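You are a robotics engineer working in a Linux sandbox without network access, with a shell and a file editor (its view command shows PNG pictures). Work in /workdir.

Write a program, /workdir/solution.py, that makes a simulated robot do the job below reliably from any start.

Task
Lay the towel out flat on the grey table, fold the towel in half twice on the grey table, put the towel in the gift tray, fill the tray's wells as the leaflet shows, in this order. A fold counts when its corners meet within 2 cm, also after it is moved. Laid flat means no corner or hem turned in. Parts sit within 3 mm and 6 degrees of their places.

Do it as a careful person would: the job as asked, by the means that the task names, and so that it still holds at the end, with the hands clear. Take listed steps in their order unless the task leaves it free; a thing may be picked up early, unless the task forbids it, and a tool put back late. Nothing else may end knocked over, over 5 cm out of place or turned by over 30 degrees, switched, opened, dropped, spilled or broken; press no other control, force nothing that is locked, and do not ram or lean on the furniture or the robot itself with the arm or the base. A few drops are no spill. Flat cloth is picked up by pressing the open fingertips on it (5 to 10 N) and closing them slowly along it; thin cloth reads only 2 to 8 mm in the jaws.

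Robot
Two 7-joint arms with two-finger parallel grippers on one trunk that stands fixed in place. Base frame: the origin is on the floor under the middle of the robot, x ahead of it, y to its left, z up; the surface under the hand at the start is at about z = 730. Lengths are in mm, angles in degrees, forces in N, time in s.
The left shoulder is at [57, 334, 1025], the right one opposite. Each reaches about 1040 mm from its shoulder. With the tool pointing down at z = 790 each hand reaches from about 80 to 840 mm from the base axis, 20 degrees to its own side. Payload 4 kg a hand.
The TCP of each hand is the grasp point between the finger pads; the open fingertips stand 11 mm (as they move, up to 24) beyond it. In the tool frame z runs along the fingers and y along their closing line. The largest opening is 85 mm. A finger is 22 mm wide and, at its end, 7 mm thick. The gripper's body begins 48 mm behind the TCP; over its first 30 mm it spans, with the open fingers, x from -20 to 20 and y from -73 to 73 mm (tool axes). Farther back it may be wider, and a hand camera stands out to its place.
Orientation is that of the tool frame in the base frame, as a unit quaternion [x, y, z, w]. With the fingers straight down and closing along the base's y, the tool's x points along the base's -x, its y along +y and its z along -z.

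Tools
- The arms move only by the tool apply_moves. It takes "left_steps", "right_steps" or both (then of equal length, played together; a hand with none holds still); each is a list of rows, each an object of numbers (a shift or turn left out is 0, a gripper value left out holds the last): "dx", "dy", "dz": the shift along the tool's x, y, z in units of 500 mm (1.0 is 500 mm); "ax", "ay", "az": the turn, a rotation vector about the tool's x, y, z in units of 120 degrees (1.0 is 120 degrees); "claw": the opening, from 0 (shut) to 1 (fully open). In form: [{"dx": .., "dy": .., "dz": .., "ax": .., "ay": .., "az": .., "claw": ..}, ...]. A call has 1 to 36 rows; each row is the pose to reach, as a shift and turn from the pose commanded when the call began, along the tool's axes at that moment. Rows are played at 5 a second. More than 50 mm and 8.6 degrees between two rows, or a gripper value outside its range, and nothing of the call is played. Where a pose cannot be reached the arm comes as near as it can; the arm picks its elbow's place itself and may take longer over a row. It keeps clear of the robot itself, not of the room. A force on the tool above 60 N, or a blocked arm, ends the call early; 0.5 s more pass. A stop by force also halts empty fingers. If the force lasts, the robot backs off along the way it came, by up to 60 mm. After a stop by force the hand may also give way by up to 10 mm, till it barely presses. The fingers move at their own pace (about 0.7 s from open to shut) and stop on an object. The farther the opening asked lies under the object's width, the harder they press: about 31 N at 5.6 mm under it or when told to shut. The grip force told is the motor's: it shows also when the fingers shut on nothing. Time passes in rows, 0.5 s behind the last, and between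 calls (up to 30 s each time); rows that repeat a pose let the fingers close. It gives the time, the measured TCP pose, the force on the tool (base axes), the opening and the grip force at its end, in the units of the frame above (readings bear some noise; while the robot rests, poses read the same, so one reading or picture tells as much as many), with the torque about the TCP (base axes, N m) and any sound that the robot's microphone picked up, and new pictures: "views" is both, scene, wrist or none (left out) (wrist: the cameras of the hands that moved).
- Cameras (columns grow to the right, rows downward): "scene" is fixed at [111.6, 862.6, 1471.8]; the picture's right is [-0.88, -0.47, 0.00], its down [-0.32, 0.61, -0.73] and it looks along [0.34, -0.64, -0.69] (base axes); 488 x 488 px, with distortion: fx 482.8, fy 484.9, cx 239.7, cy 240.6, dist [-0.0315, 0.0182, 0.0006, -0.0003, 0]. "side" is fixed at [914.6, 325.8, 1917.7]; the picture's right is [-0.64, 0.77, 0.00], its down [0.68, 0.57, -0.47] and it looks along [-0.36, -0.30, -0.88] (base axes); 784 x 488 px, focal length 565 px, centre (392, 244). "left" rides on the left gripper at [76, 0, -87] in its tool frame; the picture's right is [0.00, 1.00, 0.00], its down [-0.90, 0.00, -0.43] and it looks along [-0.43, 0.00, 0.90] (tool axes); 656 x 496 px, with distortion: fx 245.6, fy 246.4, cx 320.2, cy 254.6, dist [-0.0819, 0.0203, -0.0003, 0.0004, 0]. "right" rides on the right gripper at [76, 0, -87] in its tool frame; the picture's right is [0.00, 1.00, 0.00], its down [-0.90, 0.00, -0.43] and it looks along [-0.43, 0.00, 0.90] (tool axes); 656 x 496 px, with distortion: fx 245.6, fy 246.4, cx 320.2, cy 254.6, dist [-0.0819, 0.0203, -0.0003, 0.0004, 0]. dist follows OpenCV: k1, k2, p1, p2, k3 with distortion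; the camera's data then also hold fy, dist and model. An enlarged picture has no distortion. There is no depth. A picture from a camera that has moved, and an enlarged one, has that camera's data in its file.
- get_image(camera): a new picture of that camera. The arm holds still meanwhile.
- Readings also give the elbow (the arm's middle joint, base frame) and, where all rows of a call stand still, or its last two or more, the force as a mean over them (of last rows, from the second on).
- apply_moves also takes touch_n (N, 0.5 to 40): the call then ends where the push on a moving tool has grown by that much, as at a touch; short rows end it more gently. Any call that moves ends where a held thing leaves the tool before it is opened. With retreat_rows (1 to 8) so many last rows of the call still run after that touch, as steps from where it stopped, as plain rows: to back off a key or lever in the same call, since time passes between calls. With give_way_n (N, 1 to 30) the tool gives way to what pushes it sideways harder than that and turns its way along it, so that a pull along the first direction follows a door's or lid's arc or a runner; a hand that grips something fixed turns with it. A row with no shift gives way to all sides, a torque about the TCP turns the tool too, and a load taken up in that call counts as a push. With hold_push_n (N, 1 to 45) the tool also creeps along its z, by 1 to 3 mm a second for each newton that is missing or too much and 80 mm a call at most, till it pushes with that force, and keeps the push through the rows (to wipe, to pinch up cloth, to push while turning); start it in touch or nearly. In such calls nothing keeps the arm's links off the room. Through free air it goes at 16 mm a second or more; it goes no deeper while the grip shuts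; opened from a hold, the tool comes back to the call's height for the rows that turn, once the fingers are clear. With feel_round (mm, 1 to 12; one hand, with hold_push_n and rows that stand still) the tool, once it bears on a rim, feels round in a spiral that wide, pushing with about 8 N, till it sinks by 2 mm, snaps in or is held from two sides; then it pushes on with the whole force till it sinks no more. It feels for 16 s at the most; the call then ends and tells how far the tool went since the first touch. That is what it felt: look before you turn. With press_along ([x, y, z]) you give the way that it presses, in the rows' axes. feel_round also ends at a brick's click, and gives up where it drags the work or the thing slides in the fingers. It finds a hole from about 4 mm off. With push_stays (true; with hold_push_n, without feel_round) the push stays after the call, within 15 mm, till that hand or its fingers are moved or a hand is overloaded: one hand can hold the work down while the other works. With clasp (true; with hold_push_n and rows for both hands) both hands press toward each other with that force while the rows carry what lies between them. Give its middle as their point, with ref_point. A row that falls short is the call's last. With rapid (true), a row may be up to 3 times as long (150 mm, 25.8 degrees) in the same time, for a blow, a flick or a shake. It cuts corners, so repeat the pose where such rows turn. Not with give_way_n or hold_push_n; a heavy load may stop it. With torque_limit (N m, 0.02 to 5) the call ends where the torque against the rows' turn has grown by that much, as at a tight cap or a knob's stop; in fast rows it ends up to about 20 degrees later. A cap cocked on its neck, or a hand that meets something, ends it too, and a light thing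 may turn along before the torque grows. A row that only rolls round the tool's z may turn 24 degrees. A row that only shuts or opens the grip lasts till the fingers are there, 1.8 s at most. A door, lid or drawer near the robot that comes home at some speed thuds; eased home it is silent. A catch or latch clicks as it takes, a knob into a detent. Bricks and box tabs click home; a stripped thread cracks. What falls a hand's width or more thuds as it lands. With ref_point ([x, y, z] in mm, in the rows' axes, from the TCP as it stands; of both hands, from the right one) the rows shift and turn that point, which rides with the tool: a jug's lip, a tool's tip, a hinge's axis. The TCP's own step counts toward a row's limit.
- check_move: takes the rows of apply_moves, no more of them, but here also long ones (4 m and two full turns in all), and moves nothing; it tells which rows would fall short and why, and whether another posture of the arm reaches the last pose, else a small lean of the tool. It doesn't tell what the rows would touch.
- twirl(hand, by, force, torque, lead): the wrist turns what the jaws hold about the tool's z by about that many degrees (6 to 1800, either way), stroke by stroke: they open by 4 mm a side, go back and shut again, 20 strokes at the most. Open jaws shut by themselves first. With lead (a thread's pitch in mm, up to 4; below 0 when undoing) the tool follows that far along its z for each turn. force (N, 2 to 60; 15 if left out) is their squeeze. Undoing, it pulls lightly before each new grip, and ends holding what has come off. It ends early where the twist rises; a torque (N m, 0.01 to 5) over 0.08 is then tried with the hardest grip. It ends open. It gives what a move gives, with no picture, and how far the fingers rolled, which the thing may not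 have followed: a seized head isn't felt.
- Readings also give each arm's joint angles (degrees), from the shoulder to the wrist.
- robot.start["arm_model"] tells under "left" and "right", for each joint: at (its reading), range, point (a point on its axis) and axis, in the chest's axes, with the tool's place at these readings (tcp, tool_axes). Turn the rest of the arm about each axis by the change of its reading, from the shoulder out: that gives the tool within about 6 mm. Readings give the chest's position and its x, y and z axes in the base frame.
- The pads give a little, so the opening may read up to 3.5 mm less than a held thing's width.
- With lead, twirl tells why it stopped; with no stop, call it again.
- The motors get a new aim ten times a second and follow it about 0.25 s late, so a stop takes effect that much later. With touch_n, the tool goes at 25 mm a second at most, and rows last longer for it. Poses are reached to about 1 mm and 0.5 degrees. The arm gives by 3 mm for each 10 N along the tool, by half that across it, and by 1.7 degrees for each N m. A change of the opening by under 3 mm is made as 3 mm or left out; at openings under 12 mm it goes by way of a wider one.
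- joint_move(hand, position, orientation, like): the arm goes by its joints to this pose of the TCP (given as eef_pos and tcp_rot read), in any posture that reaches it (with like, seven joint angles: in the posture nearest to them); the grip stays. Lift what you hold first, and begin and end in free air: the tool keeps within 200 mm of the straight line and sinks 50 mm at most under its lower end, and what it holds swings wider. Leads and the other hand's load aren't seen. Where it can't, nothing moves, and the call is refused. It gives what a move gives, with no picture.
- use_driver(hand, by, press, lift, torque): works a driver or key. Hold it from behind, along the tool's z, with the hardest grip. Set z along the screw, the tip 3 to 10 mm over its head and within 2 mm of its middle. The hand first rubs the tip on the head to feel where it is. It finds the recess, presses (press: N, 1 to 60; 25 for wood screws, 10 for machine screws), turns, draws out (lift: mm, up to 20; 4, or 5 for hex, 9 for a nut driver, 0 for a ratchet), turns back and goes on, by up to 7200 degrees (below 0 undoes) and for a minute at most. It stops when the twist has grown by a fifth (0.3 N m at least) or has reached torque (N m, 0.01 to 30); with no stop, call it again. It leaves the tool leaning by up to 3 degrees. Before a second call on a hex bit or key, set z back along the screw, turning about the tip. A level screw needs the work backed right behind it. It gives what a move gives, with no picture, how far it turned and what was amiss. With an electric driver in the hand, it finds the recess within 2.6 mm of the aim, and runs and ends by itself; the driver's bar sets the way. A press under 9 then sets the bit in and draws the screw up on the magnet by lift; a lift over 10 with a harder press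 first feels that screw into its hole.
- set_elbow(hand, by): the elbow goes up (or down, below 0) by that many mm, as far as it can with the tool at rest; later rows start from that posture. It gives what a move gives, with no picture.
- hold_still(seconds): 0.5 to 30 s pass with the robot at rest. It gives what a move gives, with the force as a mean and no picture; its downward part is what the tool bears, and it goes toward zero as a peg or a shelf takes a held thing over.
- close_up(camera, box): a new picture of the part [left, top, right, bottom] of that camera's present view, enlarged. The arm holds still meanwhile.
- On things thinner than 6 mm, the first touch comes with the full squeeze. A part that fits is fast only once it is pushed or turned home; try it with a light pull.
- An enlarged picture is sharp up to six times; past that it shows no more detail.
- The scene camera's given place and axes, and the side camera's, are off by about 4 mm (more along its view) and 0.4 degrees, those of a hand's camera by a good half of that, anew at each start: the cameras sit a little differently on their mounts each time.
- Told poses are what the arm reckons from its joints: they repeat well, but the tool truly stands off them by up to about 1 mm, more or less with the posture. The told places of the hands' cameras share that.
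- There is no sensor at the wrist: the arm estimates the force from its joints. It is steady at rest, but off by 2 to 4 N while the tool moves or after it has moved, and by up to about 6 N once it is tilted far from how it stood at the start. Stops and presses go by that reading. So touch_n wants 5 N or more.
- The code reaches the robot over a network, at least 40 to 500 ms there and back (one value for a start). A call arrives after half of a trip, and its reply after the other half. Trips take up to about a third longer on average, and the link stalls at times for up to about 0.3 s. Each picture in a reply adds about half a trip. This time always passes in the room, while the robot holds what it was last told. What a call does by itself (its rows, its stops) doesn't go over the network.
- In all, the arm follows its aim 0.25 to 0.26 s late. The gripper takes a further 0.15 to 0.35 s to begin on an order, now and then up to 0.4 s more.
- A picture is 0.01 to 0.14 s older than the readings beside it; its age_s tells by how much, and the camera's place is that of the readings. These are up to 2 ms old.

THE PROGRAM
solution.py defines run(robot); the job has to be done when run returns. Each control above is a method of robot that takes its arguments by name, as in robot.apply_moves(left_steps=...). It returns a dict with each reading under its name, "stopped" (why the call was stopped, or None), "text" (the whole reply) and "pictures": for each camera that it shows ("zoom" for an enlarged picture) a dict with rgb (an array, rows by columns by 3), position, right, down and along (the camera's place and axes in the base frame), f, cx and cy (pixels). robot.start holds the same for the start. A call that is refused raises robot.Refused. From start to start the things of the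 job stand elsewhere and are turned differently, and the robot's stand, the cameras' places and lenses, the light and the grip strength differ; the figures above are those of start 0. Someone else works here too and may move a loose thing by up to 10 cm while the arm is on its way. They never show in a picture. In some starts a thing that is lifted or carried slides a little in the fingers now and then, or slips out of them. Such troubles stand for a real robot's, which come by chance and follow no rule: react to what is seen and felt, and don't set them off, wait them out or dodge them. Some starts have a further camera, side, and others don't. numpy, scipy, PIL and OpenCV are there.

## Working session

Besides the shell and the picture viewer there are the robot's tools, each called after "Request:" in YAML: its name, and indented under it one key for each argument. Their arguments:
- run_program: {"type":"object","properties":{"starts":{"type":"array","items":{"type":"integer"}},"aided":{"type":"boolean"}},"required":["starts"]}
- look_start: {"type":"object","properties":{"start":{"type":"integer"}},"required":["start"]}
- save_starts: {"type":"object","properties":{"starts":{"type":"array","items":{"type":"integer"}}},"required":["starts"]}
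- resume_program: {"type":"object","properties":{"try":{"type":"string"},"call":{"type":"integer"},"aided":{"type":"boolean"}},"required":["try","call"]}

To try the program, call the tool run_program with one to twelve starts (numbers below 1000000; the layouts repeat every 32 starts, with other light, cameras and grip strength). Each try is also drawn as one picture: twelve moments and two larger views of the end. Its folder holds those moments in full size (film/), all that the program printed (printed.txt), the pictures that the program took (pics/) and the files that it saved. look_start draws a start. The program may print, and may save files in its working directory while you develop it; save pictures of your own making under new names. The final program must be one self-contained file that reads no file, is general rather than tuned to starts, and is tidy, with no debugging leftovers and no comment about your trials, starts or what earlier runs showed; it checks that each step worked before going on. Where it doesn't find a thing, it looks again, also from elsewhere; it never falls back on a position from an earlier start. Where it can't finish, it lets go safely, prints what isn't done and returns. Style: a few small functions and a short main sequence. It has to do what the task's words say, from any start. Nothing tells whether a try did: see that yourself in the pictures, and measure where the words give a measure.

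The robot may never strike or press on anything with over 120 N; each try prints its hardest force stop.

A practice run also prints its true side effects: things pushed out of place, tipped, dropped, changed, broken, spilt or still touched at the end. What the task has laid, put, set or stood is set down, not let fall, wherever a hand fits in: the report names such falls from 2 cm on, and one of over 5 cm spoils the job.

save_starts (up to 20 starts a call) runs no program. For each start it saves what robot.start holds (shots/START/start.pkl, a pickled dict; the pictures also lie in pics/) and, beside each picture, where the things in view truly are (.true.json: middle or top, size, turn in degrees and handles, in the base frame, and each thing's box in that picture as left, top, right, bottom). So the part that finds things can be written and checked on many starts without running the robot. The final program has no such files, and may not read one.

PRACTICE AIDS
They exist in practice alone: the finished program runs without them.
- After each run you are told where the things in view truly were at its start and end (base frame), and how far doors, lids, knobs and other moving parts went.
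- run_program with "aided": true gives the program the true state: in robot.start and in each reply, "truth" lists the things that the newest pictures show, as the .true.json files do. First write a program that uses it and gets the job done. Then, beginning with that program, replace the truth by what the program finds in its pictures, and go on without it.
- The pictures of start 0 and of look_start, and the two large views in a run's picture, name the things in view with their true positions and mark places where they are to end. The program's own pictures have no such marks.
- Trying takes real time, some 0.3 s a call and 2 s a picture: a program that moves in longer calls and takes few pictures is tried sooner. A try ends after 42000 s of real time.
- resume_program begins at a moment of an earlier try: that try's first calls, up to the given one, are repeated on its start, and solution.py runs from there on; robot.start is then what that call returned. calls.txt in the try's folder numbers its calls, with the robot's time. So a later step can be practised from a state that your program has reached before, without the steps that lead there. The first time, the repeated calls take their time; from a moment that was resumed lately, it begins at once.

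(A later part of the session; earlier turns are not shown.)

```bash
cd /workdir; cat dev/z5.py; echo ------; cat dev/yh.py; echo -----; cat dev/zh.py; echo ----; cat dev/mk.sh; cat dev/build.sh; cat dev/mkt.sh
```

```text
def pic(h,n,tag='',R=50):
    p=h.aim[n][:2]; cam=h.zoom(n,p-(R*.8,R),p+(R*.3,R),TABLE+15 if h.aim[n][2]<TABLE+70 else h.aim[n][2]); im=cv2.resize(cam['rgb'][...,::-1],(330,250))
    cv2.putText(im,'%s %.1f'%(tag,h.width(n)),(5,20),0,.6,(0,0,255),2); D.ims.append(im); cv2.imwrite('m.jpg',np.hstack(D.ims))
def close(h,k,spot,W,ups=(22,8,3,0)):
    o=np.linspace(W,0,W//4+1); way=list(closing(spot,o,0*X))
    h.move({k:shifted(way[0],z=40)},claw=W,wait=1); h.move({k:[shifted(way[0],z=u) for u in ups]},step=25,wait=2); F=h.force(k)[2]
    if PICS>1: pic(h,k,'down')
    h.play({k:way[1:]},o[1:],{}); h.grip([k],0); log('  close',k,'F %d'%F,h.width(k))
def run(robot):
    h=Hands(robot); site=site_of(*SITE); D.ims=[]; D.folding=1
    q=np.mean([t.corners() for t in two_views(h,site)],0); c=cs()
    ends=(q[[0,1]]+q[[3,2]])/2; u=unit(ends[1]-ends[0]); far=ends[1]-14*u+OFF*Y; near=ends[0]+(INSET+FOLLOW)*u+OFFN*Y
    sp=pair_of(near,far,0); n=min(sp,key=lambda k:sp[k][0]); f=OTHER[n]; sp[n][2]+=UP; sp[f][2]+=UPF
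    h.travel({k:shifted(p,z=55) for k,p in sp.items()},claw=W); h.picture(n); h.picture(f)
    close(h,f,sp[f],WF); pic(h,f,'far')
    h.move({f:shifted(h.aim[f],PULL*u,H)},step=15,wait=2); pic(h,n,'seed',70); c1=cs(); log('seed',(c1-c)[:,:2].astype(int).tolist())
    if PICS: snap('seed',(*ends.mean(0),760),380)
    close(h,n,sp[n],W); pic(h,n,'shut')
    L=length(h.aim[n][:3]-h.aim[f][:3]); gap=unit(gap_of(h))*L; m=mid(h)
    go(h,[(m,H+10,gap),(m,HANG,gap)],wait=3); pic(h,n,'hang'); rep(h,'hang',1)
    if LAND:
        d=HANG-27; way=Y*LAND; goal=np.array([site.near+150,site.right+205])+110*way
        goal[1]=site.right+GY; sq=L*X*np.sign(gap[0])
        P=[(goal-way*b,up,sq,-way*TILT*t) for b,up,t in((d+130,d+12,0),(d+50,d-20,0),(d*.55+10,d*.55,.5),(35,25,1),(15,12,1),(0,LOW,1))]
        lead(h,P[:1],rigid=True,wait=10); lead(h,P[1:],18,rigid=True); rep(h,'low',1)
        if PICS: pic(h,n,'low')
        sh=np.array([.25,.5,.75,1,1,1]); h.play({k:[shifted(h.aim[k],SLIP*t*way,RISE*t) for t in sh] for k in BOTH},4+OPEN*sh,{})
        h.move({k:shifted(h.aim[k],way*TILT,60) for k in BOTH},step=20); rep(h,'laid',1); see_towel(h,site)
SITE=(425,-375);UP=4;UPF=-1;INSET=32;OFF=0;OFFN=0;W=64;WF=48;H=70;PULL=0;FOLLOW=14;PICS=2;LAND=-1;SLIP=18;HANG=155
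H=65;PULL=0;INSET=19;UP=8;W=60;FOLLOW=10;PICS=1;GY=150;TILT=35;LOW=10;RISE=8;OPEN=24
------
def site_of(x,y):
    s=Site.__new__(Site); s.tray=np.array([x,y,0.]); s.right,s.far=y+143,x+153; s.near=x-190; s.left=y+845; s.middle=np.array([(s.near+s.far)/2,min(340,s.right+245)]); return s
def cs():
    D.truth=D.robot.get_image(camera='scene').get('truth'); return tcorners()[0]
def short_of(w): return np.hypot(57, 5.5) - np.sqrt(57 ** 2 - (w / 2 - 5.5) ** 2)
def widths(c):
    """hem lengths (top,bottom)"""
    w=np.array([length((c[0]-c[3])[:2]),length((c[1]-c[2])[:2])]); return w[::-1] if D.flip else w
def go(h,path,step=25,wait=0):
    r=lead(h,[(*p,0*X) for p in path],step,rigid=True)
    if wait: h.move({k:h.aim[k] for k in BOTH},wait=wait)
    return r
def mid(h): return (h.aim['left'][:2]+h.aim['right'][:2])/2
def slip(h,way):
    shares = np.array([.25, .5, .75, 1, 1, 1])
    h.play({hand: [shifted(h.aim[hand], 18 * t * way) for t in shares] for hand in BOTH}, 4 + 32 * shares, {}); h.lift(BOTH, 70, step=20)
def rep(h,tag,two):
    c=cs()
    if c is None: return log('  L',tag,'no truth')
    g=unit(gap_of(h)); F=np.array([[*g,0],[*across(g),0],[0,0,1]]); m=(h.aim['left'][:3]+h.aim['right'][:3])/2; q=(c-m)@F.T
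    if two: log('  L',tag,*['%d,%d,%d'%tuple(v) for v in (q-q.mean(0)).round()],'max %d'%max(length(a-b) for a in c for b in c),'w',h.width('left'),h.width('right'))
    else: log('  L',tag,*['%d,%d,%d'%tuple((q[i]-q[j]).round()) for i,j in((0,1),(3,2))],'w',h.width('left'),h.width('right'))
-----
def land(h,way,goal,hang,P,tag,SLIP=18,OPEN=36,TILT=0,taut=1.,pic=1):
    gap=gap_of(h)*taut; m=mid(h); square=length(gap)*(Y*np.sign(gap[1]) if way[0] else X*np.sign(gap[0])); turn=nearest(bearing(square)-bearing(gap),0)
    go(h,[(m,hang/2,gap)]+[(m,hang,turning(t*turn)@gap) for t in((0,.33,.67,1) if abs(turn)>30 else (1,))],wait=3); rep(h,'hang '+tag,tag!='1')
    if pic: snap('hang',(*m,730+hang/2),330)
    P=[(goal-way*b,up,square,way*(TILT if b<100 else 0)) for b,up in P]
    lead(h,P[:1],rigid=True); h.move({k:h.aim[k] for k in BOTH},wait=10); lead(h,P[1:],18,rigid=True)
    shares=np.array([.25,.5,.75,1,1,1]); h.play({k:[shifted(h.aim[k],SLIP*t*way) for t in shares] for k in BOTH},4+OPEN*shares,{}); h.lift(BOTH,70,step=20); rep(h,'laid '+tag,tag!='1')
def shut(h,ways,o):
    h.travel({k:shifted(w[0],z=45) for k,w in ways.items()},claw=o[0])
    h.move({k:[shifted(w[0],z=u) for u in(22,8,3,0)] for k,w in ways.items()},step=25,wait=2); F=[round(h.force(k)[2]) for k in ways]
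    h.play({k:w[1:] for k,w in ways.items()},o[1:],{}); h.grip(ways,0); log('  shut F',F,'w',[h.width(k) for k in ways])
----
#!/bin/bash
# mk.sh yN.py "params"
cd /workdir; (cat dev/yh.py dev/zh.py dev/$1; echo "$2") > dev/cur.py; dev/build.sh dev/cur.py
#!/bin/bash
# build.sh main.py [nodebug]
cd /workdir; cat src/a_core.py src/b_site.py src/c_cloth.py src/d_seeparts.py src/e_parts.py $1 > solution.py
[ -z "$2" ] && cat dev/dbg.py >> solution.py
python3 -c "import ast;ast.parse(open('solution.py').read())"
#!/bin/bash
# towel-only build
cd /workdir; sed 's/, "filling the wells": fill_wells//; s/range(8)/range(3)/' src/f_main.py > dev/cur.py; dev/build.sh dev/cur.py
```

```bash
cd /workdir; cat src/a_core.py src/b_site.py src/f_main.py
```

```text
"""Lays the towel out, folds it twice, puts it in the gift tray and fills the tray's wells.

Lengths are in mm and angles in degrees, in the base frame. A pose is the array
[x, y, z, yaw, lean along x, lean along y] of a hand whose fingers point down; its
place is that of the shut fingertips.
"""
import itertools

import cv2
import numpy as np
from scipy import ndimage, optimize
from scipy.spatial.transform import Rotation

BOTH = ("left", "right")
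OTHER = {"left": "right", "right": "left"}
SIDE = {"left": 1, "right": -1}
SHOULDER = {"left": np.array([57, 334, 1025]), "right": np.array([57, -334, 1025])}
REACH = (265, 722)           # from the shoulder to the wrist's middle
UPPER_ARM, FOREARM, WRIST_BEND = 420, 314, 113
TIP = 24.5                   # from the TCP to the shut fingertips
WRIST = 310 + TIP            # from the wrist's middle to the shut fingertips
CAMERA = (76, 87 + TIP)      # a hand's camera stands this far beside and behind them
FINGER = ((13, (41, 52), 100), (15, (41, 72), 62), (21, (41, 76), 45))   # half width, y span, z from the camera
ELBOW_UP = [0, 20, 0, 80, 0, 80, 0]
TABLE = 730
X, Y = np.array([1., 0.]), np.array([0., 1.])


class Failed(Exception):
    """A step did not work out."""


# ---------------------------------------------------------------- geometry

def unit(v):
    return np.asarray(v, float) / max(np.linalg.norm(v), 1e-9)


def length(v):
    return np.linalg.norm(v, axis=-1)


def heading(angle):
    return np.array([np.cos(np.radians(angle)), np.sin(np.radians(angle))])


def bearing(v):
    return np.degrees(np.arctan2(v[1], v[0]))


def across(v):
    return np.array([-v[1], v[0]])


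def turning(angle):
    return np.array([heading(angle), heading(angle + 90)]).T


def nearest(angle, to, period=360):
    """The angle, less whole periods, that is nearest to another."""
    return to + (angle - to + period / 2) % period - period / 2


def pose(xy, z, yaw=0., lean=(0., 0.)):
    return np.array([xy[0], xy[1], z, yaw, lean[0], lean[1]], float)


def shifted(p, xy=(0, 0), z=0):
    return p + pose(xy, z)


def leaning(lean):
    return Rotation.from_rotvec([lean[1], -lean[0], 0], degrees=True)


def axes(p):
    """The tool's x, y and z at a pose, as columns."""
    turn = leaning(p[4:]) * Rotation.from_euler("z", p[3], degrees=True)
    return turn.as_matrix() @ np.diag([-1., 1., -1.])


def reaches(hand, p):
    """Whether the arm gets to a pose with its elbow up and its wrist not bent to the limit."""
    wrist = p[:3] - WRIST * axes(p)[:, 2] - SHOULDER[hand]
    out, far = length(wrist[:2]), length(wrist)
    if out < REACH[0] or far > REACH[1]:
        return False
    slope = np.arctan2(wrist[2], out) - np.arccos((FOREARM ** 2 + far ** 2 - UPPER_ARM ** 2) / (2 * FOREARM * far))
    return np.append(np.cos(slope) * unit(wrist[:2]), np.sin(slope)) @ axes(p)[:, 2] > np.cos(np.radians(WRIST_BEND))


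def in_reach(hand, p, way=None):
    """The pose, leaning no more than the arm needs to get there (along a given way, or radially)."""
    way = unit(p[:2] - SHOULDER[hand][:2]) if way is None else way
    leans = (p + pose((0, 0), 0, 0, way * angle) for angle in sorted(range(-44, 45, 2), key=abs))
    return next((q for q in leans if reaches(hand, q)), p)


def easy_yaw(hand, xy):
    """The yaw in the middle of the wrist's range, with the camera facing away from the shoulder."""
    return bearing(np.subtract(xy[:2], SHOULDER[hand][:2])) + 180 * SIDE[hand]


def maximise(score, start, step):
    options = {"initial_simplex": np.vstack([start, start + step * np.eye(len(start))]), "xatol": .02, "maxfev": 400}
    return optimize.minimize(lambda v: -score(v), start, method="Nelder-Mead", options=options).x


# ---------------------------------------------------------------- pictures

def project(cam, points):
    """Pixels of points in a picture."""
    v = np.asarray(points, float) - cam["position"]
    depth = np.maximum(v @ cam["along"], 1)
    x, y = v @ cam["right"] / depth, v @ cam["down"] / depth
    k1, k2 = cam.get("dist", (0, 0))[:2]
    r2 = x * x + y * y
    gain = 1 + k1 * r2 + k2 * r2 * r2
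    return np.stack([cam["cx"] + cam["f"] * gain * x, cam["cy"] + cam.get("fy", cam["f"]) * gain * y], -1)


def shades(cam, image, xy, z):
    """Values of an image made from a picture, at places on a level plane."""
    pixel = project(cam, np.column_stack([xy, np.broadcast_to(z, len(xy))]))
    return ndimage.map_coordinates(image, pixel.T[::-1], order=1, mode="nearest")


def past_fingers(cam):
    """The pixels of a hand's picture that its open fingers leave free."""
    free = np.ones(cam["rgb"].shape[:2], np.uint8)
    tool = np.array([[0, -.9, -.43], [1, 0, 0], [0, -.43, .9]]) @ [cam["right"], cam["down"], cam["along"]]
    for side in (1, -1):
        finger = [(x * half - CAMERA[0], y * side, z) for half, ys, z in FINGER for x in (1, -1) for y in ys]
        cv2.fillConvexPoly(free, cv2.convexHull(project(cam, cam["position"] + finger @ tool).astype(np.int32)), 0)
    return free


class Plan:
    """A picture as seen from straight above on a level plane; columns run along x, rows along y."""

    def __init__(self, cam, low, high, z, scale=1.):
        self.cam, self.low, self.z, self.scale = cam, np.asarray(low, float), z, scale
        x, y = np.meshgrid(*(np.arange(a, b, 1 / scale) for a, b in zip(low, high)))
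        self.xy = np.dstack([x, y])
        pixel = project(cam, np.dstack([x, y, np.full_like(x, z)])).astype(np.float32)
        self.rgb = cv2.remap(cam["rgb"], pixel, None, cv2.INTER_LINEAR, borderMode=cv2.BORDER_REPLICATE)
        self.seen = cv2.remap(past_fingers(cam), pixel, None, cv2.INTER_NEAREST) > 0

    def places(self, pixels):
        return self.low + np.reshape(pixels, (-1, 2)) / self.scale

    def shows_whole(self, patch):
        return not (morph(np.pad(patch, 1), cv2.MORPH_DILATE, 2) & ~np.pad(self.seen, 1)).any()

    def at(self, image, xy):
        """Values of an image of this plan at places."""
        pixel = (np.asarray(xy) - self.low) * self.scale
        return ndimage.map_coordinates(image.astype(np.float32), [pixel[..., 1], pixel[..., 0]], order=1)


def tints(rgb, grey=None):
    """Log brightness, and the log of red and blue over green, all against the table's grey."""
    r, g, b = np.moveaxis(np.log(blurred(rgb, .8) + 6), -1, 0)
    maps = np.array([g, r - g, b - g])
    if grey is None:
        grey = (abs(maps[1]) < .3) & (abs(maps[2]) < .3) & (g > np.log(50))
    return maps - np.median(maps[:, grey], axis=1)[:, None, None]


def blurred(image, sigma):
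    return cv2.GaussianBlur(image.astype(np.float32), (0, 0), sigma)


def disc(radius):
    return cv2.getStructuringElement(cv2.MORPH_ELLIPSE, (2 * int(radius) + 1,) * 2)


def morph(image, operation, radius):
    if image.dtype == bool:
        return cv2.morphologyEx(image.astype(np.uint8), operation, disc(radius)) > 0
    return cv2.morphologyEx(image, operation, disc(radius))


def blobs(mask, least=1):
    """The connected patches of a mask, largest first."""
    count, labels, stats, _ = cv2.connectedComponentsWithStats(mask.astype(np.uint8))
    order = sorted(range(1, count), key=lambda i: -stats[i, cv2.CC_STAT_AREA])
    return [labels == i for i in order[:12] if stats[i, cv2.CC_STAT_AREA] >= least]


def outline(mask):
    found, _ = cv2.findContours(mask.astype(np.uint8), cv2.RETR_EXTERNAL, cv2.CHAIN_APPROX_NONE)
    return max(found, key=cv2.contourArea)[:, 0]


# ---------------------------------------------------------------- the robot

class Hands:
    """Moves the two hands through poses and takes pictures with their cameras."""

    def __init__(self, robot):
        self.robot, self.now = robot, robot.start
        self.aim, self.lens = {}, {}
        for hand in BOTH:
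            wrist_turn = SIDE[hand] * self.now[hand + "_joint angles"][6]
            self.aim[hand] = self.measured(hand, easy_yaw(hand, self.now[hand + "_eef_pos"]) - wrist_turn)

    def untwist(self):
        """Brings arms whose shoulders have wound backward into the usual posture."""
        for hand in BOTH:
            swing, bend = self.now[hand + "_joint angles"][:2]
            if bend < 0 or abs(swing) > 110:
                self.lift([hand], max(1, TABLE + 340 - self.aim[hand][2]))
                place = [400, float(np.clip(self.aim[hand][1] * SIDE[hand], 300, 650) * SIDE[hand]), TABLE + 380]
                try:
                    self.now = self.robot.joint_move(hand=hand, position=place, orientation=[1, 0, 0, 0], like=ELBOW_UP)
                except self.robot.Refused as refusal:
                    print(f"The {hand} arm keeps its posture: {refusal}")
                self.aim[hand] = self.measured(hand, 180 * SIDE[hand])

    def measured(self, hand, near_yaw):
        turn = Rotation.from_quat(self.now[hand + "_tcp_rot"])
        z = turn.apply([0, 0, 1])
        lean = unit(z[:2]) * np.degrees(np.arccos(np.clip(-z[2], -1, 1)))
        yaw = bearing((leaning(lean).inv() * turn).apply([-1, 0, 0]))
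        return np.array([*(self.now[hand + "_eef_pos"] + TIP * z), nearest(yaw, near_yaw), *lean])

    def width(self, hand):
        return self.now[hand + "_width"]

    def force(self, hand):
        return np.array(self.now[hand + "_contact_force"])

    def move(self, ways, step=45, claw=None, wait=0, **options):
        """Leads hands through their lists of poses in step; returns why they stopped early, or None."""
        ways = {hand: np.vstack([self.aim[hand], way]) for hand, way in ways.items()}
        rows = {hand: [] for hand in ways}
        for k in range(1, max(map(len, ways.values()), default=0)):
            legs = [way[k] - way[k - 1] for way in ways.values()]
            count = max(max(length(d[:3]) / step, length(d[3:]) / 8) for d in legs)
            for hand, way in ways.items():
                rows[hand] += list(np.linspace(way[k - 1], way[k], max(1, int(np.ceil(count))) + 1)[1:])
        rows = {hand: part + part[-1:] * wait for hand, part in rows.items()}
        for first in range(0, max(map(len, rows.values()), default=0), 36):
            stopped = self.play({hand: part[first:first + 36] for hand, part in rows.items()}, claw, options)
            if stopped:
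                return stopped

    def play(self, rows, claw, options):
        steps = {hand + "_steps": [self.row(hand, p, opening) for p, opening in zip(part, np.broadcast_to(claw, len(part)))]
                 for hand, part in rows.items()}
        self.now = self.robot.apply_moves(**steps, **options)
        reached = {hand: self.measured(hand, (self.aim[hand][3] + part[-1][3]) / 2) for hand, part in rows.items()}
        off = [reached[hand] - part[-1] for hand, part in rows.items()]
        short = any(length(d[:3]) > 12 or length(d[3:]) > 4 for d in off)
        astray = self.now["stopped"] or short or "hold_push_n" in options
        self.aim.update(reached if astray else {hand: part[-1] for hand, part in rows.items()})
        return self.now["stopped"] or ("fell short" if short else None)

    def row(self, hand, p, claw):
        frame = axes(self.aim[hand])
        shift = frame.T @ (p[:3] - self.aim[hand][:3] - TIP * (axes(p) - frame)[:, 2]) / 500
        turn = Rotation.from_matrix(frame.T @ axes(p)).as_rotvec(degrees=True) / 120
        row = dict(zip(("dx", "dy", "dz", "ax", "ay", "az"), map(float, [*shift, *turn])))
        return row if claw is None else {**row, "claw": min(1., float(claw) / 85)}

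    def grip(self, which, claw):
        """Opens or shuts the fingers and waits till they stand still."""
        self.move({hand: self.aim[hand] for hand in which}, claw=claw, wait=3)
        for _ in range(3):
            before = [self.width(hand) for hand in which]
            if all(abs(width - claw) < 4 for width in before):
                return
            self.move({hand: self.aim[hand] for hand in which})
            if np.allclose(before, [self.width(hand) for hand in which], atol=.5):
                return

    def lift(self, which, by, **options):
        return self.move({hand: in_reach(hand, shifted(self.aim[hand], z=by)) for hand in which}, **options)

    def out_of_way(self, hand, y):
        """The goal, if it needs one, that takes the other hand clear of a hand at this y."""
        other = OTHER[hand]
        aside = in_reach(other, pose((380, y + 420 * SIDE[other]), TABLE + 290, 180 * SIDE[other]))
        return {other: aside} if (self.aim[other][1] - y) * SIDE[other] < 380 else {}

    def travel(self, goals, height=TABLE + 110, claw=None):
        """Up to a safe height, over to the goals and down to them; a hand with no goal stands aside."""
        if len(goals) == 1:
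            (hand, goal), = goals.items()
            goals = {**goals, **self.out_of_way(hand, goal[1])}
        ways = {}
        for hand, goal in goals.items():
            start = self.aim[hand]
            ways[hand] = [in_reach(hand, shifted(start, z=max(0, height - start[2]))),
                          in_reach(hand, shifted(goal, z=max(0, height - goal[2]))), goal]
        return self.move(ways, claw=claw)

    def look(self, hand, low, high, height, z=TABLE, turn=0):
        """An enlarged picture of a rectangle from a camera this high above the table."""
        self.untwist()
        yaw = 180 * SIDE[hand] + turn
        xy = np.add(low, high) / 2 + (CAMERA[0] - .15 * height) * heading(yaw)
        self.travel({hand: in_reach(hand, pose(xy, TABLE + height - CAMERA[1], yaw))}, claw=85)
        return self.zoom(hand, low, high, z)

    def picture(self, hand):
        cam = self.robot.get_image(camera=hand)["pictures"][hand]
        self.lens[hand] = cam, self.measured(hand, 0)
        return cam

    def zoom(self, hand, low, high, z):
        """An enlarged picture of a level rectangle."""
        if hand not in self.lens:
            self.picture(hand)
        cam, then = self.lens[hand]
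        here = self.measured(hand, 0)
        corners = np.array([[x, y, z] for x in (low[0], high[0]) for y in (low[1], high[1])])
        pixels = project(cam, (corners - here[:3]) @ axes(here) @ axes(then).T + then[:3])
        size = np.array(cam["rgb"].shape[1::-1])
        half = size * min(.5, max(np.ptp(pixels, axis=0) / size) / 2)
        middle = np.clip((pixels.min(0) + pixels.max(0)) / 2, half, size - half)
        box = [int(v) for v in (*(middle - half), *(middle + half))]
        return self.robot.close_up(camera=hand, box=box)["pictures"]["zoom"]

# ---------------------------------------------------------------- the table and the tray

TRAY = np.array([282, 286])
RIM, TRAY_FLOOR, WELL_FLOOR = TABLE + 30, TABLE + 5, TABLE + 10
SPOOLS = ("teal", "yellow", "cream")
SIZE = {"cedar": (28, 28, 44), "soap": (54, 26, 45), **dict.fromkeys(("spool", *SPOOLS), (30, 30, 46))}
NAMES = (*SPOOLS, "cedar", "cedar", "soap")                          # the leaflet's order of filling
WELLS = tuple(zip(NAMES, (-112.5, -71.5, -30.5, 9.5, 48.5, 100.5)))  # their wells, along the row
WELL_ROW = -114              # the row, from the tray's middle
BED = np.array([0, 26])      # middle of the towel's compartment, from the tray's middle


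class Site:
    """Where the tray and the free part of the table beside it are."""

    def __init__(self, hands):
        hands.untwist()
        self.find_tray(hands, (480, -300), (560, -80), (480, -520))
        self.far = self.tray[0] + TRAY[0] / 2 + 12
        hands.travel({"left": in_reach("left", pose((self.tray[0], self.right + 450), TABLE + 375, 180))})
        plan = Plan(hands.picture("left"), (self.far - 430, self.right + 30), (self.far, self.right + 850), TABLE, .5)
        self.near = first_edge(plan, 0, -1, self.far - 300, slice(0, 250))
        self.left = first_edge(plan, 1, 1, self.right + 600, slice(70, None))
        self.middle = np.array([(self.near + self.far) / 2, min(self.right + 245, 340)])

    def find_tray(self, hands, *places):
        for x, y in places:
            hands.travel({"right": in_reach("right", pose((x, y), TABLE + 375, -180)),
                          "left": in_reach("left", pose((440, y + 620), TABLE + 375, 180))}, TABLE + 280, claw=85)
            match, self.tray = tray_in(hands.picture("right"), (120, -980), (900, 330))
            D.match = match
            if match > 1:
                self.right = max(self.in_tray(TRAY / 2)[1], self.in_tray(TRAY / (-2, 2))[1])
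                return
        raise Failed("the gift tray was not found")

    def measure_tray(self, hands, filled):
        """Finds the tray anew and fixes its place by the wells that are still empty."""
        self.find_tray(hands, *(self.tray[:2] + (20, y) for y in (0, -120, 120)))
        row = self.in_tray((0, WELL_ROW))
        cam = hands.look("right", row - (150, 60), row + (150, 60), 300, RIM)
        self.tray, D.contrast = fit_wells(cam, self.tray, range(filled, len(WELLS)))

    def relay(self):
        """The place beside the tray where the hands pass parts to each other."""
        return np.array([self.middle[0], np.clip(80, self.right + 90, self.right + 450)])

    def from_tray(self, xy):
        return (xy - self.tray[:2]) @ turning(self.tray[2])

    def well(self, k):
        return self.in_tray((WELLS[k][1], WELL_ROW))

    def in_tray(self, xy):
        """A place given from the tray's middle along its sides."""
        return self.tray[:2] + turning(self.tray[2]) @ xy


def well_rim(k):
    """Points on a well's rim, from the tray's middle, with their outward normals."""
    name, x = WELLS[k]
    half = np.array(SIZE[name][:2]) / 2 + .5
    if name in SPOOLS:
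        normals = heading(np.arange(0, 360, 9)).T
        return (x, WELL_ROW) + half * normals, normals
    sides = [(n, t) for n in (X, Y, -X, -Y) for t in np.linspace(-.8, .8, 10)]
    return np.array([(x, WELL_ROW) + half * (n + t * across(n)) for n, t in sides]), np.array([n for n, _ in sides])


def tray_in(cam, low, high):
    """Rough middle and turn of the tray within a rectangle, with the match: a wooden square with a row of holes."""
    plan = Plan(cam, low, high, RIM, .5)
    bright, red, blue = tints(plan.rgb)
    wood, best = np.clip(red - blue, 0, .35) * plan.seen, (0, None)
    for turn in range(-24, 25, 3):
        x, y = np.meshgrid(np.arange(-170, 171, 2), np.arange(-170, 171, 2))
        x, y = np.moveaxis(np.dstack([x, y]) @ turning(turn), -1, 0)
        square = (abs(x) < TRAY[0] / 2) & (abs(y) < TRAY[1] / 2)
        strip = (abs(x) < TRAY[0] / 2 - 4) & (abs(y - WELL_ROW) < 24)
        holes = sum(length(np.dstack([(x - at) / SIZE[name][0], (y - WELL_ROW) / SIZE[name][1]])) < .55
                    for name, at in WELLS)
        match = cv2.matchTemplate(wood, square.astype(np.float32), cv2.TM_CCOEFF_NORMED)
        pattern = (strip * (holes[strip].mean() - holes)).astype(np.float32)
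        match += np.clip(cv2.matchTemplate(bright, pattern, cv2.TM_CCORR) / (pattern ** 2).sum(), 0, .3) * 2
        _, score, _, at = cv2.minMaxLoc(match)
        if score > best[0]:
            best = score, np.array([*(plan.places(at)[0] + 170), turn])
    return best


def fit_wells(cam, tray, which):
    """The tray's middle and turn that lay these empty wells' rims on a picture's edges, and how clear they are."""
    rims, normals = map(np.vstack, zip(*map(well_rim, which)))
    middle, bright = rims.mean(0), tints(cam["rgb"], np.ones(cam["rgb"].shape[:2], bool))[0]

    def contrast(v, gap):
        ring = [v[:2] + (rims - middle + side * normals) * (1 + v[3] / 100) @ turning(v[2]).T for side in (gap, -gap)]
        outer, inner = (shades(cam, bright, xy, RIM) for xy in ring)
        return np.tanh(6 * (outer - inner)).mean() - .002 * (v[2] - tray[2]) ** 2 - .002 * v[3] ** 2

    v = np.array([*(tray[:2] + turning(tray[2]) @ middle), tray[2], 0])
    v = max((v + (x, y, 0, 0) for x, y in itertools.product(range(-16, 17, 2), repeat=2)), key=lambda u: contrast(u, 2.5))
    for gap in (2.5, 1.2, .6):
        v = maximise(lambda u: contrast(u, gap), v, gap / 2)
    turn = v[2] if len(which) > 1 else tray[2]
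    return np.array([*(v[:2] - turning(turn) @ middle), turn]), contrast(v, 1.5)


def first_edge(plan, axis, way, start, band):
    """Where the table ends: the first long straight edge met when going from a start along an axis."""
    maps = tints(plan.rgb)
    steps = np.gradient(maps[:, band] if axis == 0 else maps[:, :, band], axis=2 - axis)
    strength = abs(np.median(steps, axis=1 + axis)).sum(0)
    places = plan.xy[0, :, 0] if axis == 0 else plan.xy[:, 0, 1]
    strength[(places - start) * way < 0] = 0
    peaks = (strength > .35 * strength.max()) & (strength == ndimage.maximum_filter1d(strength, 7))
    return way * min(way * places[peaks])

# ---------------------------------------------------------------- the job

def pack_towel(hands, site):
    """Lays the towel flat, folds it twice and puts it in the tray, beginning anew where a step went wrong."""
    for _ in range(8):
        lay_flat(hands, site)
        if fold_and_pack(hands, site):
            return
        set_down(hands, site)
    raise Failed("the towel would not lie flat, fold evenly and stay so in the tray")


def hands_clear(hands):
    """Lowers what a hand still holds till it touches, lets go and lifts both hands."""
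    for hand in BOTH:
        if hands.now[hand + "_gripper_force"] > 5 and hands.width(hand) > 1:
            hands.move({hand: shifted(hands.aim[hand], z=TABLE + 10 - hands.aim[hand][2])}, step=5, touch_n=5)
            let_go(hands, [hand], hands.width(hand) + 25)
        hands.lift([hand], max(1, TABLE + 200 - hands.aim[hand][2]))


def run(robot):
    hands = Hands(robot)
    steps = {"making room": clear_room, "folding and packing the towel": pack_towel, "filling the wells": fill_wells}
    try:
        site = Site(hands)
        for name in list(steps):
            steps[name](hands, site)
            del steps[name]
        print("Done: the folded towel is in the gift tray and the six wells are filled.")
    except (Failed, robot.Refused) as trouble:
        print(f"Not done: {', '.join(steps)} ({trouble}).")
    hands_clear(hands)
```

```bash
cd /workdir; cat dev/dbg.py; cat dev/lg.sh; cat dev/w1.py; cat dev/v2m.py; grep -h "  L \|close\|seed" runs/08[5-9]*/printed.txt | cut -c1-160
```

```text
# ---- debug wrapper (never part of the final program)
import pickle, time, functools
class D: sides=0; n=0; robot=None; hands=None; truth=None; t0=time.time(); tag=''; pulls=[]; folding=0
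def log(*a):
    with open('log.txt','a') as f: print('%5.0f'%(D.hands.now['clock'] if D.hands else 0),*[np.round(x,1).tolist() if isinstance(x,(np.ndarray,float,np.floating)) else x for x in a],file=f)
def true(name,cam='scene'):
    r=D.robot.get_image(camera=cam); return [t for t in r.get('truth') or [] if name in t['name']]
def tcorners():
    t=[t for t in D.truth or [] if t['name']=='towel']
    return (np.array(t[0]['own_corners']),t[0]['lies_open']) if t else (None,None)
def ttowel(tag=''):
    c,o=tcorners()
    if c is not None and tag=='hang': log('  hang z',(c[:,2]-730).astype(int).tolist())
    return c
def snap(name,P=None,size=700,cam='scene'):
    if P is None: r=D.robot.get_image(camera=cam); p=r['pictures'][cam]
    else:
        if not hasattr(D,cam): setattr(D,cam,D.robot.get_image(camera=cam)['pictures'][cam])
        c=getattr(D,cam); px=project(c,np.array(P,float)); H,W=c['rgb'].shape[:2]
        s=min(size*c['f']/((np.array(P)-c['position'])@c['along'])/2,W/2-1); sy=s*H/W
        x=np.clip(px[0],s,W-s-1);y=np.clip(px[1],sy,H-sy-1)
        r=D.robot.close_up(camera=cam,box=[int(v) for v in(x-s,y-sy,x+s,y+sy)]); p=r['pictures']['zoom']
    D.truth=r.get('truth'); D.n+=1; cv2.imwrite('s%02d_%s.jpg'%(D.n,name),p['rgb'][...,::-1]); ttowel(name)
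class Spy:
    def __init__(s,r): s.r=r; s.start=r.start; s.Refused=r.Refused; s.calls=0
    def __getattr__(s,k):
        f=getattr(s.r,k)
        def g(**a):
            r=f(**a); s.calls+=1
            if r.get('truth') and r.get('pictures'): D.truth=r['truth']
            if r.get('stopped') and 'as much as was asked' not in r['stopped']: log('  STOP',r['stopped'].split(';')[0][11:],'at',np.array(r['left_eef_pos']),np.array(r['right_eef_pos']))
            return r
        return g
def keep(kind,**k):
    D.n+=1; name='s%02d_%s'%(D.n,kind); pickle.dump(dict(k,truth=D.truth),open(name+'.pkl','wb')); return name
def wrap(name,after):
    f=globals().get(name)
    def g(*a,**k):
        r=f(*a,**k); after(r,*a,**k); return r
    globals()[name]=g
_hi=Hands.__init__
def _hinit(s,r): _hi(s,r); D.hands=s
Hands.__init__=_hinit
_pl=Hands.play
def _play(s,rows,*a):
    r=_pl(s,rows,*a)
    if r=='fell short': log('  SHORT',*[x for h in rows for x in(h[0],rows[h][-1].round().astype(int).tolist(),'at',s.aim[h][:4].round().astype(int).tolist())],s.now['text'][s.now['text'].find('short')-60:][:200].replace('\n',' '))
    return r
Hands.play=_play
def gaps():
    c,o=tcorners()
    return '' if c is None else 'open %.2f '%o+(' '.join('%d,%d'%tuple((c[i]-c[j])[:2]) for i in range(4) for j in range(i+1,4) if length(c[i]-c[j])<100) if o>.35 else quad())*D.folding
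_ti=Towel.__init__
def _tinit(s,cam,*a,**k):
    name=keep('towel',cam=cam,args=a); _ti(s,cam,*a,**k); s.name=name
    if D.tag or s.mask is None: return
    im=s.plan.rgb[...,::-1].copy(); cv2.polylines(im,[outline(s.mask)],True,(0,0,255))
    c=ttowel()
    for i,q in enumerate(c if c is not None else []): cv2.circle(im,tuple(int(v) for v in q[:2]-s.plan.low),4,[(255,0,255),(0,255,255),(255,0,0),(0,255,0)][i],-1)
    s.im=im; cv2.imwrite(name+'.jpg',im.transpose(1,0,2)); q=s.corners()
    log(name,'#%d'%D.robot.calls,'share %.2f'%s.share,'sides',length(q-np.roll(q,-1,0)).round().astype(int).tolist(),'blunt %d'%max(length(s.ring-p).min() for p in q),gaps(),*(['over',s.overhangs()] if D.folding and s.share<.33 else []))
Towel.__init__=_tinit
_ec=two_views
def two_views(*a):
    D.tag='x'; r=_ec(*a); D.tag=''; D.folding=1; q=np.mean([t.corners() for t in r],0); c,o=tcorners()
    log('views #%d'%D.robot.calls,length(q-np.roll(q,-1,0)).round().astype(int).tolist(),gaps(),*(['skew',np.array([t.skew() for t in r]),'true %.1f'%true_skew()] if r[0].share<.7 else [])); return r
def true_skew():
    c,_=tcorners()
    if c is None: return 0
    top,low=(c[[0,3]],c[[1,2]]) if c[[0,3],2].mean()>c[[1,2],2].mean() else (c[[1,2]],c[[0,3]])
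    return (top-low)[:,1].mean()
def _tips(r,t,*a):
    log('  hem %.2f span %d'%(r[1],length(r[0][0]-r[0][1])))
    for q in r[0]: cv2.circle(t.im,tuple(int(v) for v in q-t.plan.low),10,(0,0,255),2)
    cv2.imwrite(t.name+'.jpg',t.im.transpose(1,0,2))
wrap('best_tips',_tips)
def quad(way=None):
    c,o=tcorners()
    if c is None: return ''
    c=c[np.argsort(-c[:,2])]; return ' '.join('%d,%d'%tuple(v) for v in (c-c.mean(0))[:,:2].round())+' max %d'%max(length(a-b) for a in c for b in c)
wrap('draw_out',lambda r,h,way,*a:log('  drawn',way,r,h.width('left'),h.width('right')) if not r or abs(way[1])>.5 else 0)
wrap('pinch',lambda r,h,spots,*a,**k:log('  pinch',*['%s(%d,%d) lean %d w %.1f F %d'%(n[0],*spots[n][:2],length(spots[n][4:]),h.width(n),h.force(n)[2]) for n in spots]))
wrap('stretch',lambda r,h,m:(log('  stretch',*D.pulls[:1],*D.pulls[1:][-5:],'w',h.width('left'),h.width('right')),open('pulls.txt','a').write(' '.join(D.pulls)+'\n'),D.pulls.clear()))
wrap('trail',lambda r,h,s,hand:log('  trail',hand))
wrap('draw_in',lambda r,*a:log('  draw_in'))
wrap('lay_down',lambda r,h,s,e:e and log('  to edge'))
def leaflet():
    r=D.robot.get_image(camera='scene'); t=[t for t in r.get('truth') or [] if 'leaf' in t['name'] and 'box' in t]
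    if t:
        b=np.clip(t[0]['box'],0,487); cv2.imwrite('leaflet.jpg',D.robot.close_up(camera='scene',box=[int(b[0]),int((b[1]+b[3])/2-20),int(b[2]),int(b[3])])['pictures']['zoom']['rgb'][...,::-1])
_pi=parts_in
def parts_in(cam,low,high,fallen):
    name=keep('parts',cam=cam,args=(low,high),fallen=list(fallen)); D.spool=0; r=_pi(cam,low,high,fallen); o=[]
    T=[t for t in D.truth or [] if any(k in t['name'] for k in('spool','cedar','soap'))]
    for p in r:
        t=min(T,key=lambda t:length(p.xy-t['centre'][:2]),default=None)
        o.append('%s%s(%d,%d)'%(p.name,'' if p.stands else '_LYING%d'%p.turn,*p.xy)+('' if t is None else '[%s %.0f]'%(t['name'][:2],length(p.xy-t['centre'][:2]))))
    ((o or D.spool) and log(name,' '.join(o),'m%.2f'%D.spool if D.spool else '')); return r
wrap('survey',lambda r,h,s,w,*a:log('survey',*['%s%s:%.1f'%(p.name,'' if p.stands else 'L',p.doubt) for p in r]))
wrap('grasp',lambda r,h,hand,g,w:r or log('  grasp failed',hand,g,h.width(hand)))
wrap('shake_out',lambda r,*a:(log('  shake_out'),setattr(D,'folding',0)))
wrap('lies_in_tray',lambda r,*a:log('  in tray',r,np.array(D.sides)))
_wv=well_in_view
def well_in_view(h,s,k):
    z=h.zoom; got=[]; h.zoom=lambda *a:(got.append(z(*a)),got[0])[1]
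    r=_wv(h,s,k); del h.zoom; name=keep('well',cam=got[0],tray=s.tray.copy(),k=k); im=got[0]['rgb'][...,::-1].copy()
    for q in project(got[0],np.column_stack([r[0]+(well_rim(k)[0]-(WELLS[k][1],WELL_ROW))@turning(s.tray[2]).T,np.full(40,RIM)])): cv2.circle(im,tuple(int(v) for v in q),1,(255,0,0),-1)
    cv2.imwrite(name+'.jpg',im); r[1]>.65 or log('  well',k,r[0],'c %.2f'%r[1]); return r
def _filled(r,h,s,k,*a):
    r or log('fill',k,r)
wrap('fill_well',_filled)
_mt=Site.measure_tray
def _mtr(s,*a): _mt(s,*a); log('tray',s.tray,'match %.2f contrast %.2f'%(D.match,D.contrast))
Site.measure_tray=_mtr
_un=Hands.untwist
def _unt(s):
    q={h:s.now[h+'_joint angles'] for h in BOTH}; _un(s)
    for h in BOTH:
        if q[h][1]<0 or abs(q[h][0])>110: log('  untwist',h,np.array(q[h]).astype(int).tolist(),np.array(s.now[h+'_joint angles']).astype(int).tolist())
Hands.untwist=_unt
def tpart(xy):
    t=[t for t in D.robot.get_image(camera='right').get('truth') or [] if any(k in t['name'] for k in('spool','cedar','soap'))]
    t=min(t,key=lambda t:length(xy-t['centre'][:2]),default=None); return t and (t['name'][:6],t['centre'],t['yaw'],t['tilt'])
_fi=fish_out
def fish_out(h,s,p):
    log('  fish',p.name,p.xy,'%d'%p.turn,np.array(p.size),'%.2f'%p.doubt,tpart(p.xy)); _fi(h,s,p)
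wrap('stand_up',lambda r,h,p:log('  stand_up',p.name,tpart(p.xy) or [(t['name'][:6],t['tilt']) for t in true(p.name)]))
_si=Site.__init__
def _sinit(s,h): _si(s,h); log('site',s.tray,'%.2f'%D.match,s.near,s.far,s.right,s.left)
Site.__init__=_sinit
wrap('hands_clear',lambda r,h:leaflet())
wrap('out_of_tray',lambda r,*a:log('  out_of_tray'))
wrap('insert',lambda r,h,s,k,seat:log('  insert',k,r,h.measured('right',-180)[:3]-seat[:3]))
_run=run
def run(robot):
    D.robot=Spy(robot)
    try: _run(D.robot)
    except Exception as e:
        import traceback; log("CRASH",repr(e),[(f.name,f.lineno) for f in traceback.extract_tb(e.__traceback__)][-4:])
    finally: log('END real %.0f'%(time.time()-D.t0))
#!/bin/bash
# lg.sh RUN [starts] : short log
for d in $(ls -d /workdir/runs/$1_start* | sort -t t -k3 -n); do s=${d##*start}; [ -n "$2" ] && [[ ",$2," != *",$s,"* ]] && continue; echo "== $s"; grep -v -E "${3:-_parts|^ *[0-9]+ pick}" $d/log.txt | sed -E 's/^ +//; s/  +/ /g; s/, /,/g; s/_towel #[0-9]+//; s/ lean 0//g; s/ F -?[0-9]+//g; s/share //; s/sides //' | cut -c1-230 | awk '{k=$2} k==p&&k=="SHORT"{next} {p=k; print}'; done
def run(robot):
    h=Hands(robot); site=site_of(*SITE); D.folding=1
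    log('result',fold_and_pack(h,site))
SITE=(425,-375)
import cv2,glob,sys,numpy as np
R=[]
for r in sys.argv[1:]:
    d=glob.glob(f'/workdir/runs/{r}*')[0]+'/'; a=cv2.imread(d+'m.jpg'); b=[cv2.imread(f) for f in sorted(glob.glob(d+'s*.jpg'))]
    R.append(np.hstack([cv2.resize(i,(i.shape[1]*200//i.shape[0],200)) for i in ([a] if a is not None else [])+b]))
W=max(i.shape[1] for i in R); cv2.imwrite('/workdir/dev/m.png',np.vstack([np.pad(i,((0,0),(0,W-i.shape[1]),(0,0))) for i in R]))
```

```bash
cd /workdir; for r in 085 086 087 088 089; do echo == $r; cat runs/${r}*/log.txt | cut -c1-170; done; python3 dev/v2m.py 087 088 089
```

```text
== 085
  330 views #5 [211, 299, 205, 302] open 0.51 -3,4 0,-8 skew [9.8, 6.7] true 6.0
  352   close right F 8 2.9
  355 seed [[38, -10], [36, -10], [36, 7], [36, 8]]
  369   close left F 0 4.3
  374   L hang -7,-17,-3 -1,3,0 5,3,-8 2,11,11 max 32 w 4.3 2.9
  380   L hang 2 -5,-13,-2 -2,2,0 7,2,-7 0,10,10 max 26 w 4.3 2.9
  395   L laid 2 -1,-6,3 -3,-6,0 1,-8,-2 2,20,-2 max 27 w 40.3 40.0
  402 s04_towel #43 share 0.26 sides [207, 154, 207, 151] blunt 4 open 0.26 1,6 3,6 -1,8 -2,-20 max 27 over [-2.0, 0.0]
  402 END real 1425
== 086
  330 views #5 [211, 299, 205, 301] open 0.51 -3,4 0,-8 skew [7.9, 5.8] true 6.0
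  352   close right F 8 3.2
  356 seed [[61, -26], [58, -27], [55, 15], [53, 16]]
  370   close left F 0 7.9
  375   L hang 0,-18,9 2,-6,9 -4,9,-21 3,16,3 max 40 w 8.5 3.2
  381   L hang 2 -2,-16,7 -2,-6,6 1,6,-16 4,16,4 max 31 w 8.5 3.2
  396   L laid 2 8,0,5 -12,13,-1 8,-18,-1 -4,6,-4 max 36 w 40.0 40.0
  403 s04_towel #43 share 0.25 sides [200, 149, 189, 165] blunt 14 open 0.24 -8,0 12,-13 -8,18 4,-6 max 36 over [17.0, 18.0]
  403 END real 251
== 087
  330 views #5 [211, 299, 206, 301] open 0.51 -3,4 0,-8 skew [7.9, 5.8] true 6.0
  353   close right F 8 4.3
  356 seed [[35, -7], [33, -8], [31, 5], [31, 5]]
  369   close left F 0 3.2
  374   L hang 7,-11,1 -3,-1,0 -1,0,-6 -3,11,4 max 25 w 3.2 4.3
  380   L hang 2 10,-11,2 -4,0,0 1,-2,-4 -6,13,2 max 28 w 3.2 4.3
  395   L laid 2 11,-7,3 -7,5,1 -1,-6,-2 -2,7,-2 max 21 w 40.3 40.3
  402 s04_towel #43 share 0.26 sides [205, 154, 202, 150] blunt 3 open 0.25 -11,7 7,-5 1,6 2,-7 max 21 over [-1.0, -1.0]
  402 END real 369
== 088
  330 views #5 [211, 299, 205, 301] open 0.51 -3,4 0,-8 skew [7.9, 5.8] true 6.0
  353   close right F 8 4.3
  356 seed [[35, -7], [34, -8], [31, 5], [31, 5]]
  369   close left F -2 4.0
  374   L hang 7,-23,2 -3,3,2 2,5,-5 -5,14,2 max 38 w 4.0 4.3
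  379   L hang 2 3,-22,1 -3,3,3 4,6,-6 -4,13,1 max 35 w 4.0 4.3
  397   L laid 2 1,-4,4 -2,-5,0 1,-3,-2 1,13,-2 max 18 w 40.0 40.3
  403 s04_towel #42 share 0.26 sides [203, 154, 210, 150] blunt 6 open 0.26 -1,4 2,5 -1,3 -1,-13 max 18 over [1.5, -0.5]
  403 END real 299
== 089
  330 views #5 [212, 299, 205, 301] open 0.51 -3,4 0,-8 skew [7.9, 6.6] true 6.0
  353   close right F 8 4.3
  356 seed [[35, -8], [34, -9], [32, 6], [32, 6]]
  368   close left F 0 3.6
  373   L hang 0,-24,0 -3,3,0 3,5,-8 1,15,7 max 39 w 3.6 4.3
  384   L low 4,-2,5 -4,-5,0 -2,-6,-2 2,14,-2 max 20 w 3.6 4.0
  389   L laid 3,-2,6 -3,-5,0 -1,-7,-2 2,14,-2 max 21 w 28.4 28.4
  396 s04_towel #39 share 0.27 sides [206, 154, 213, 155] blunt 5 open 0.26 -3,2 3,5 1,7 -2,-14 max 21 over [0.0, 3.0]
  396 END real 257
```

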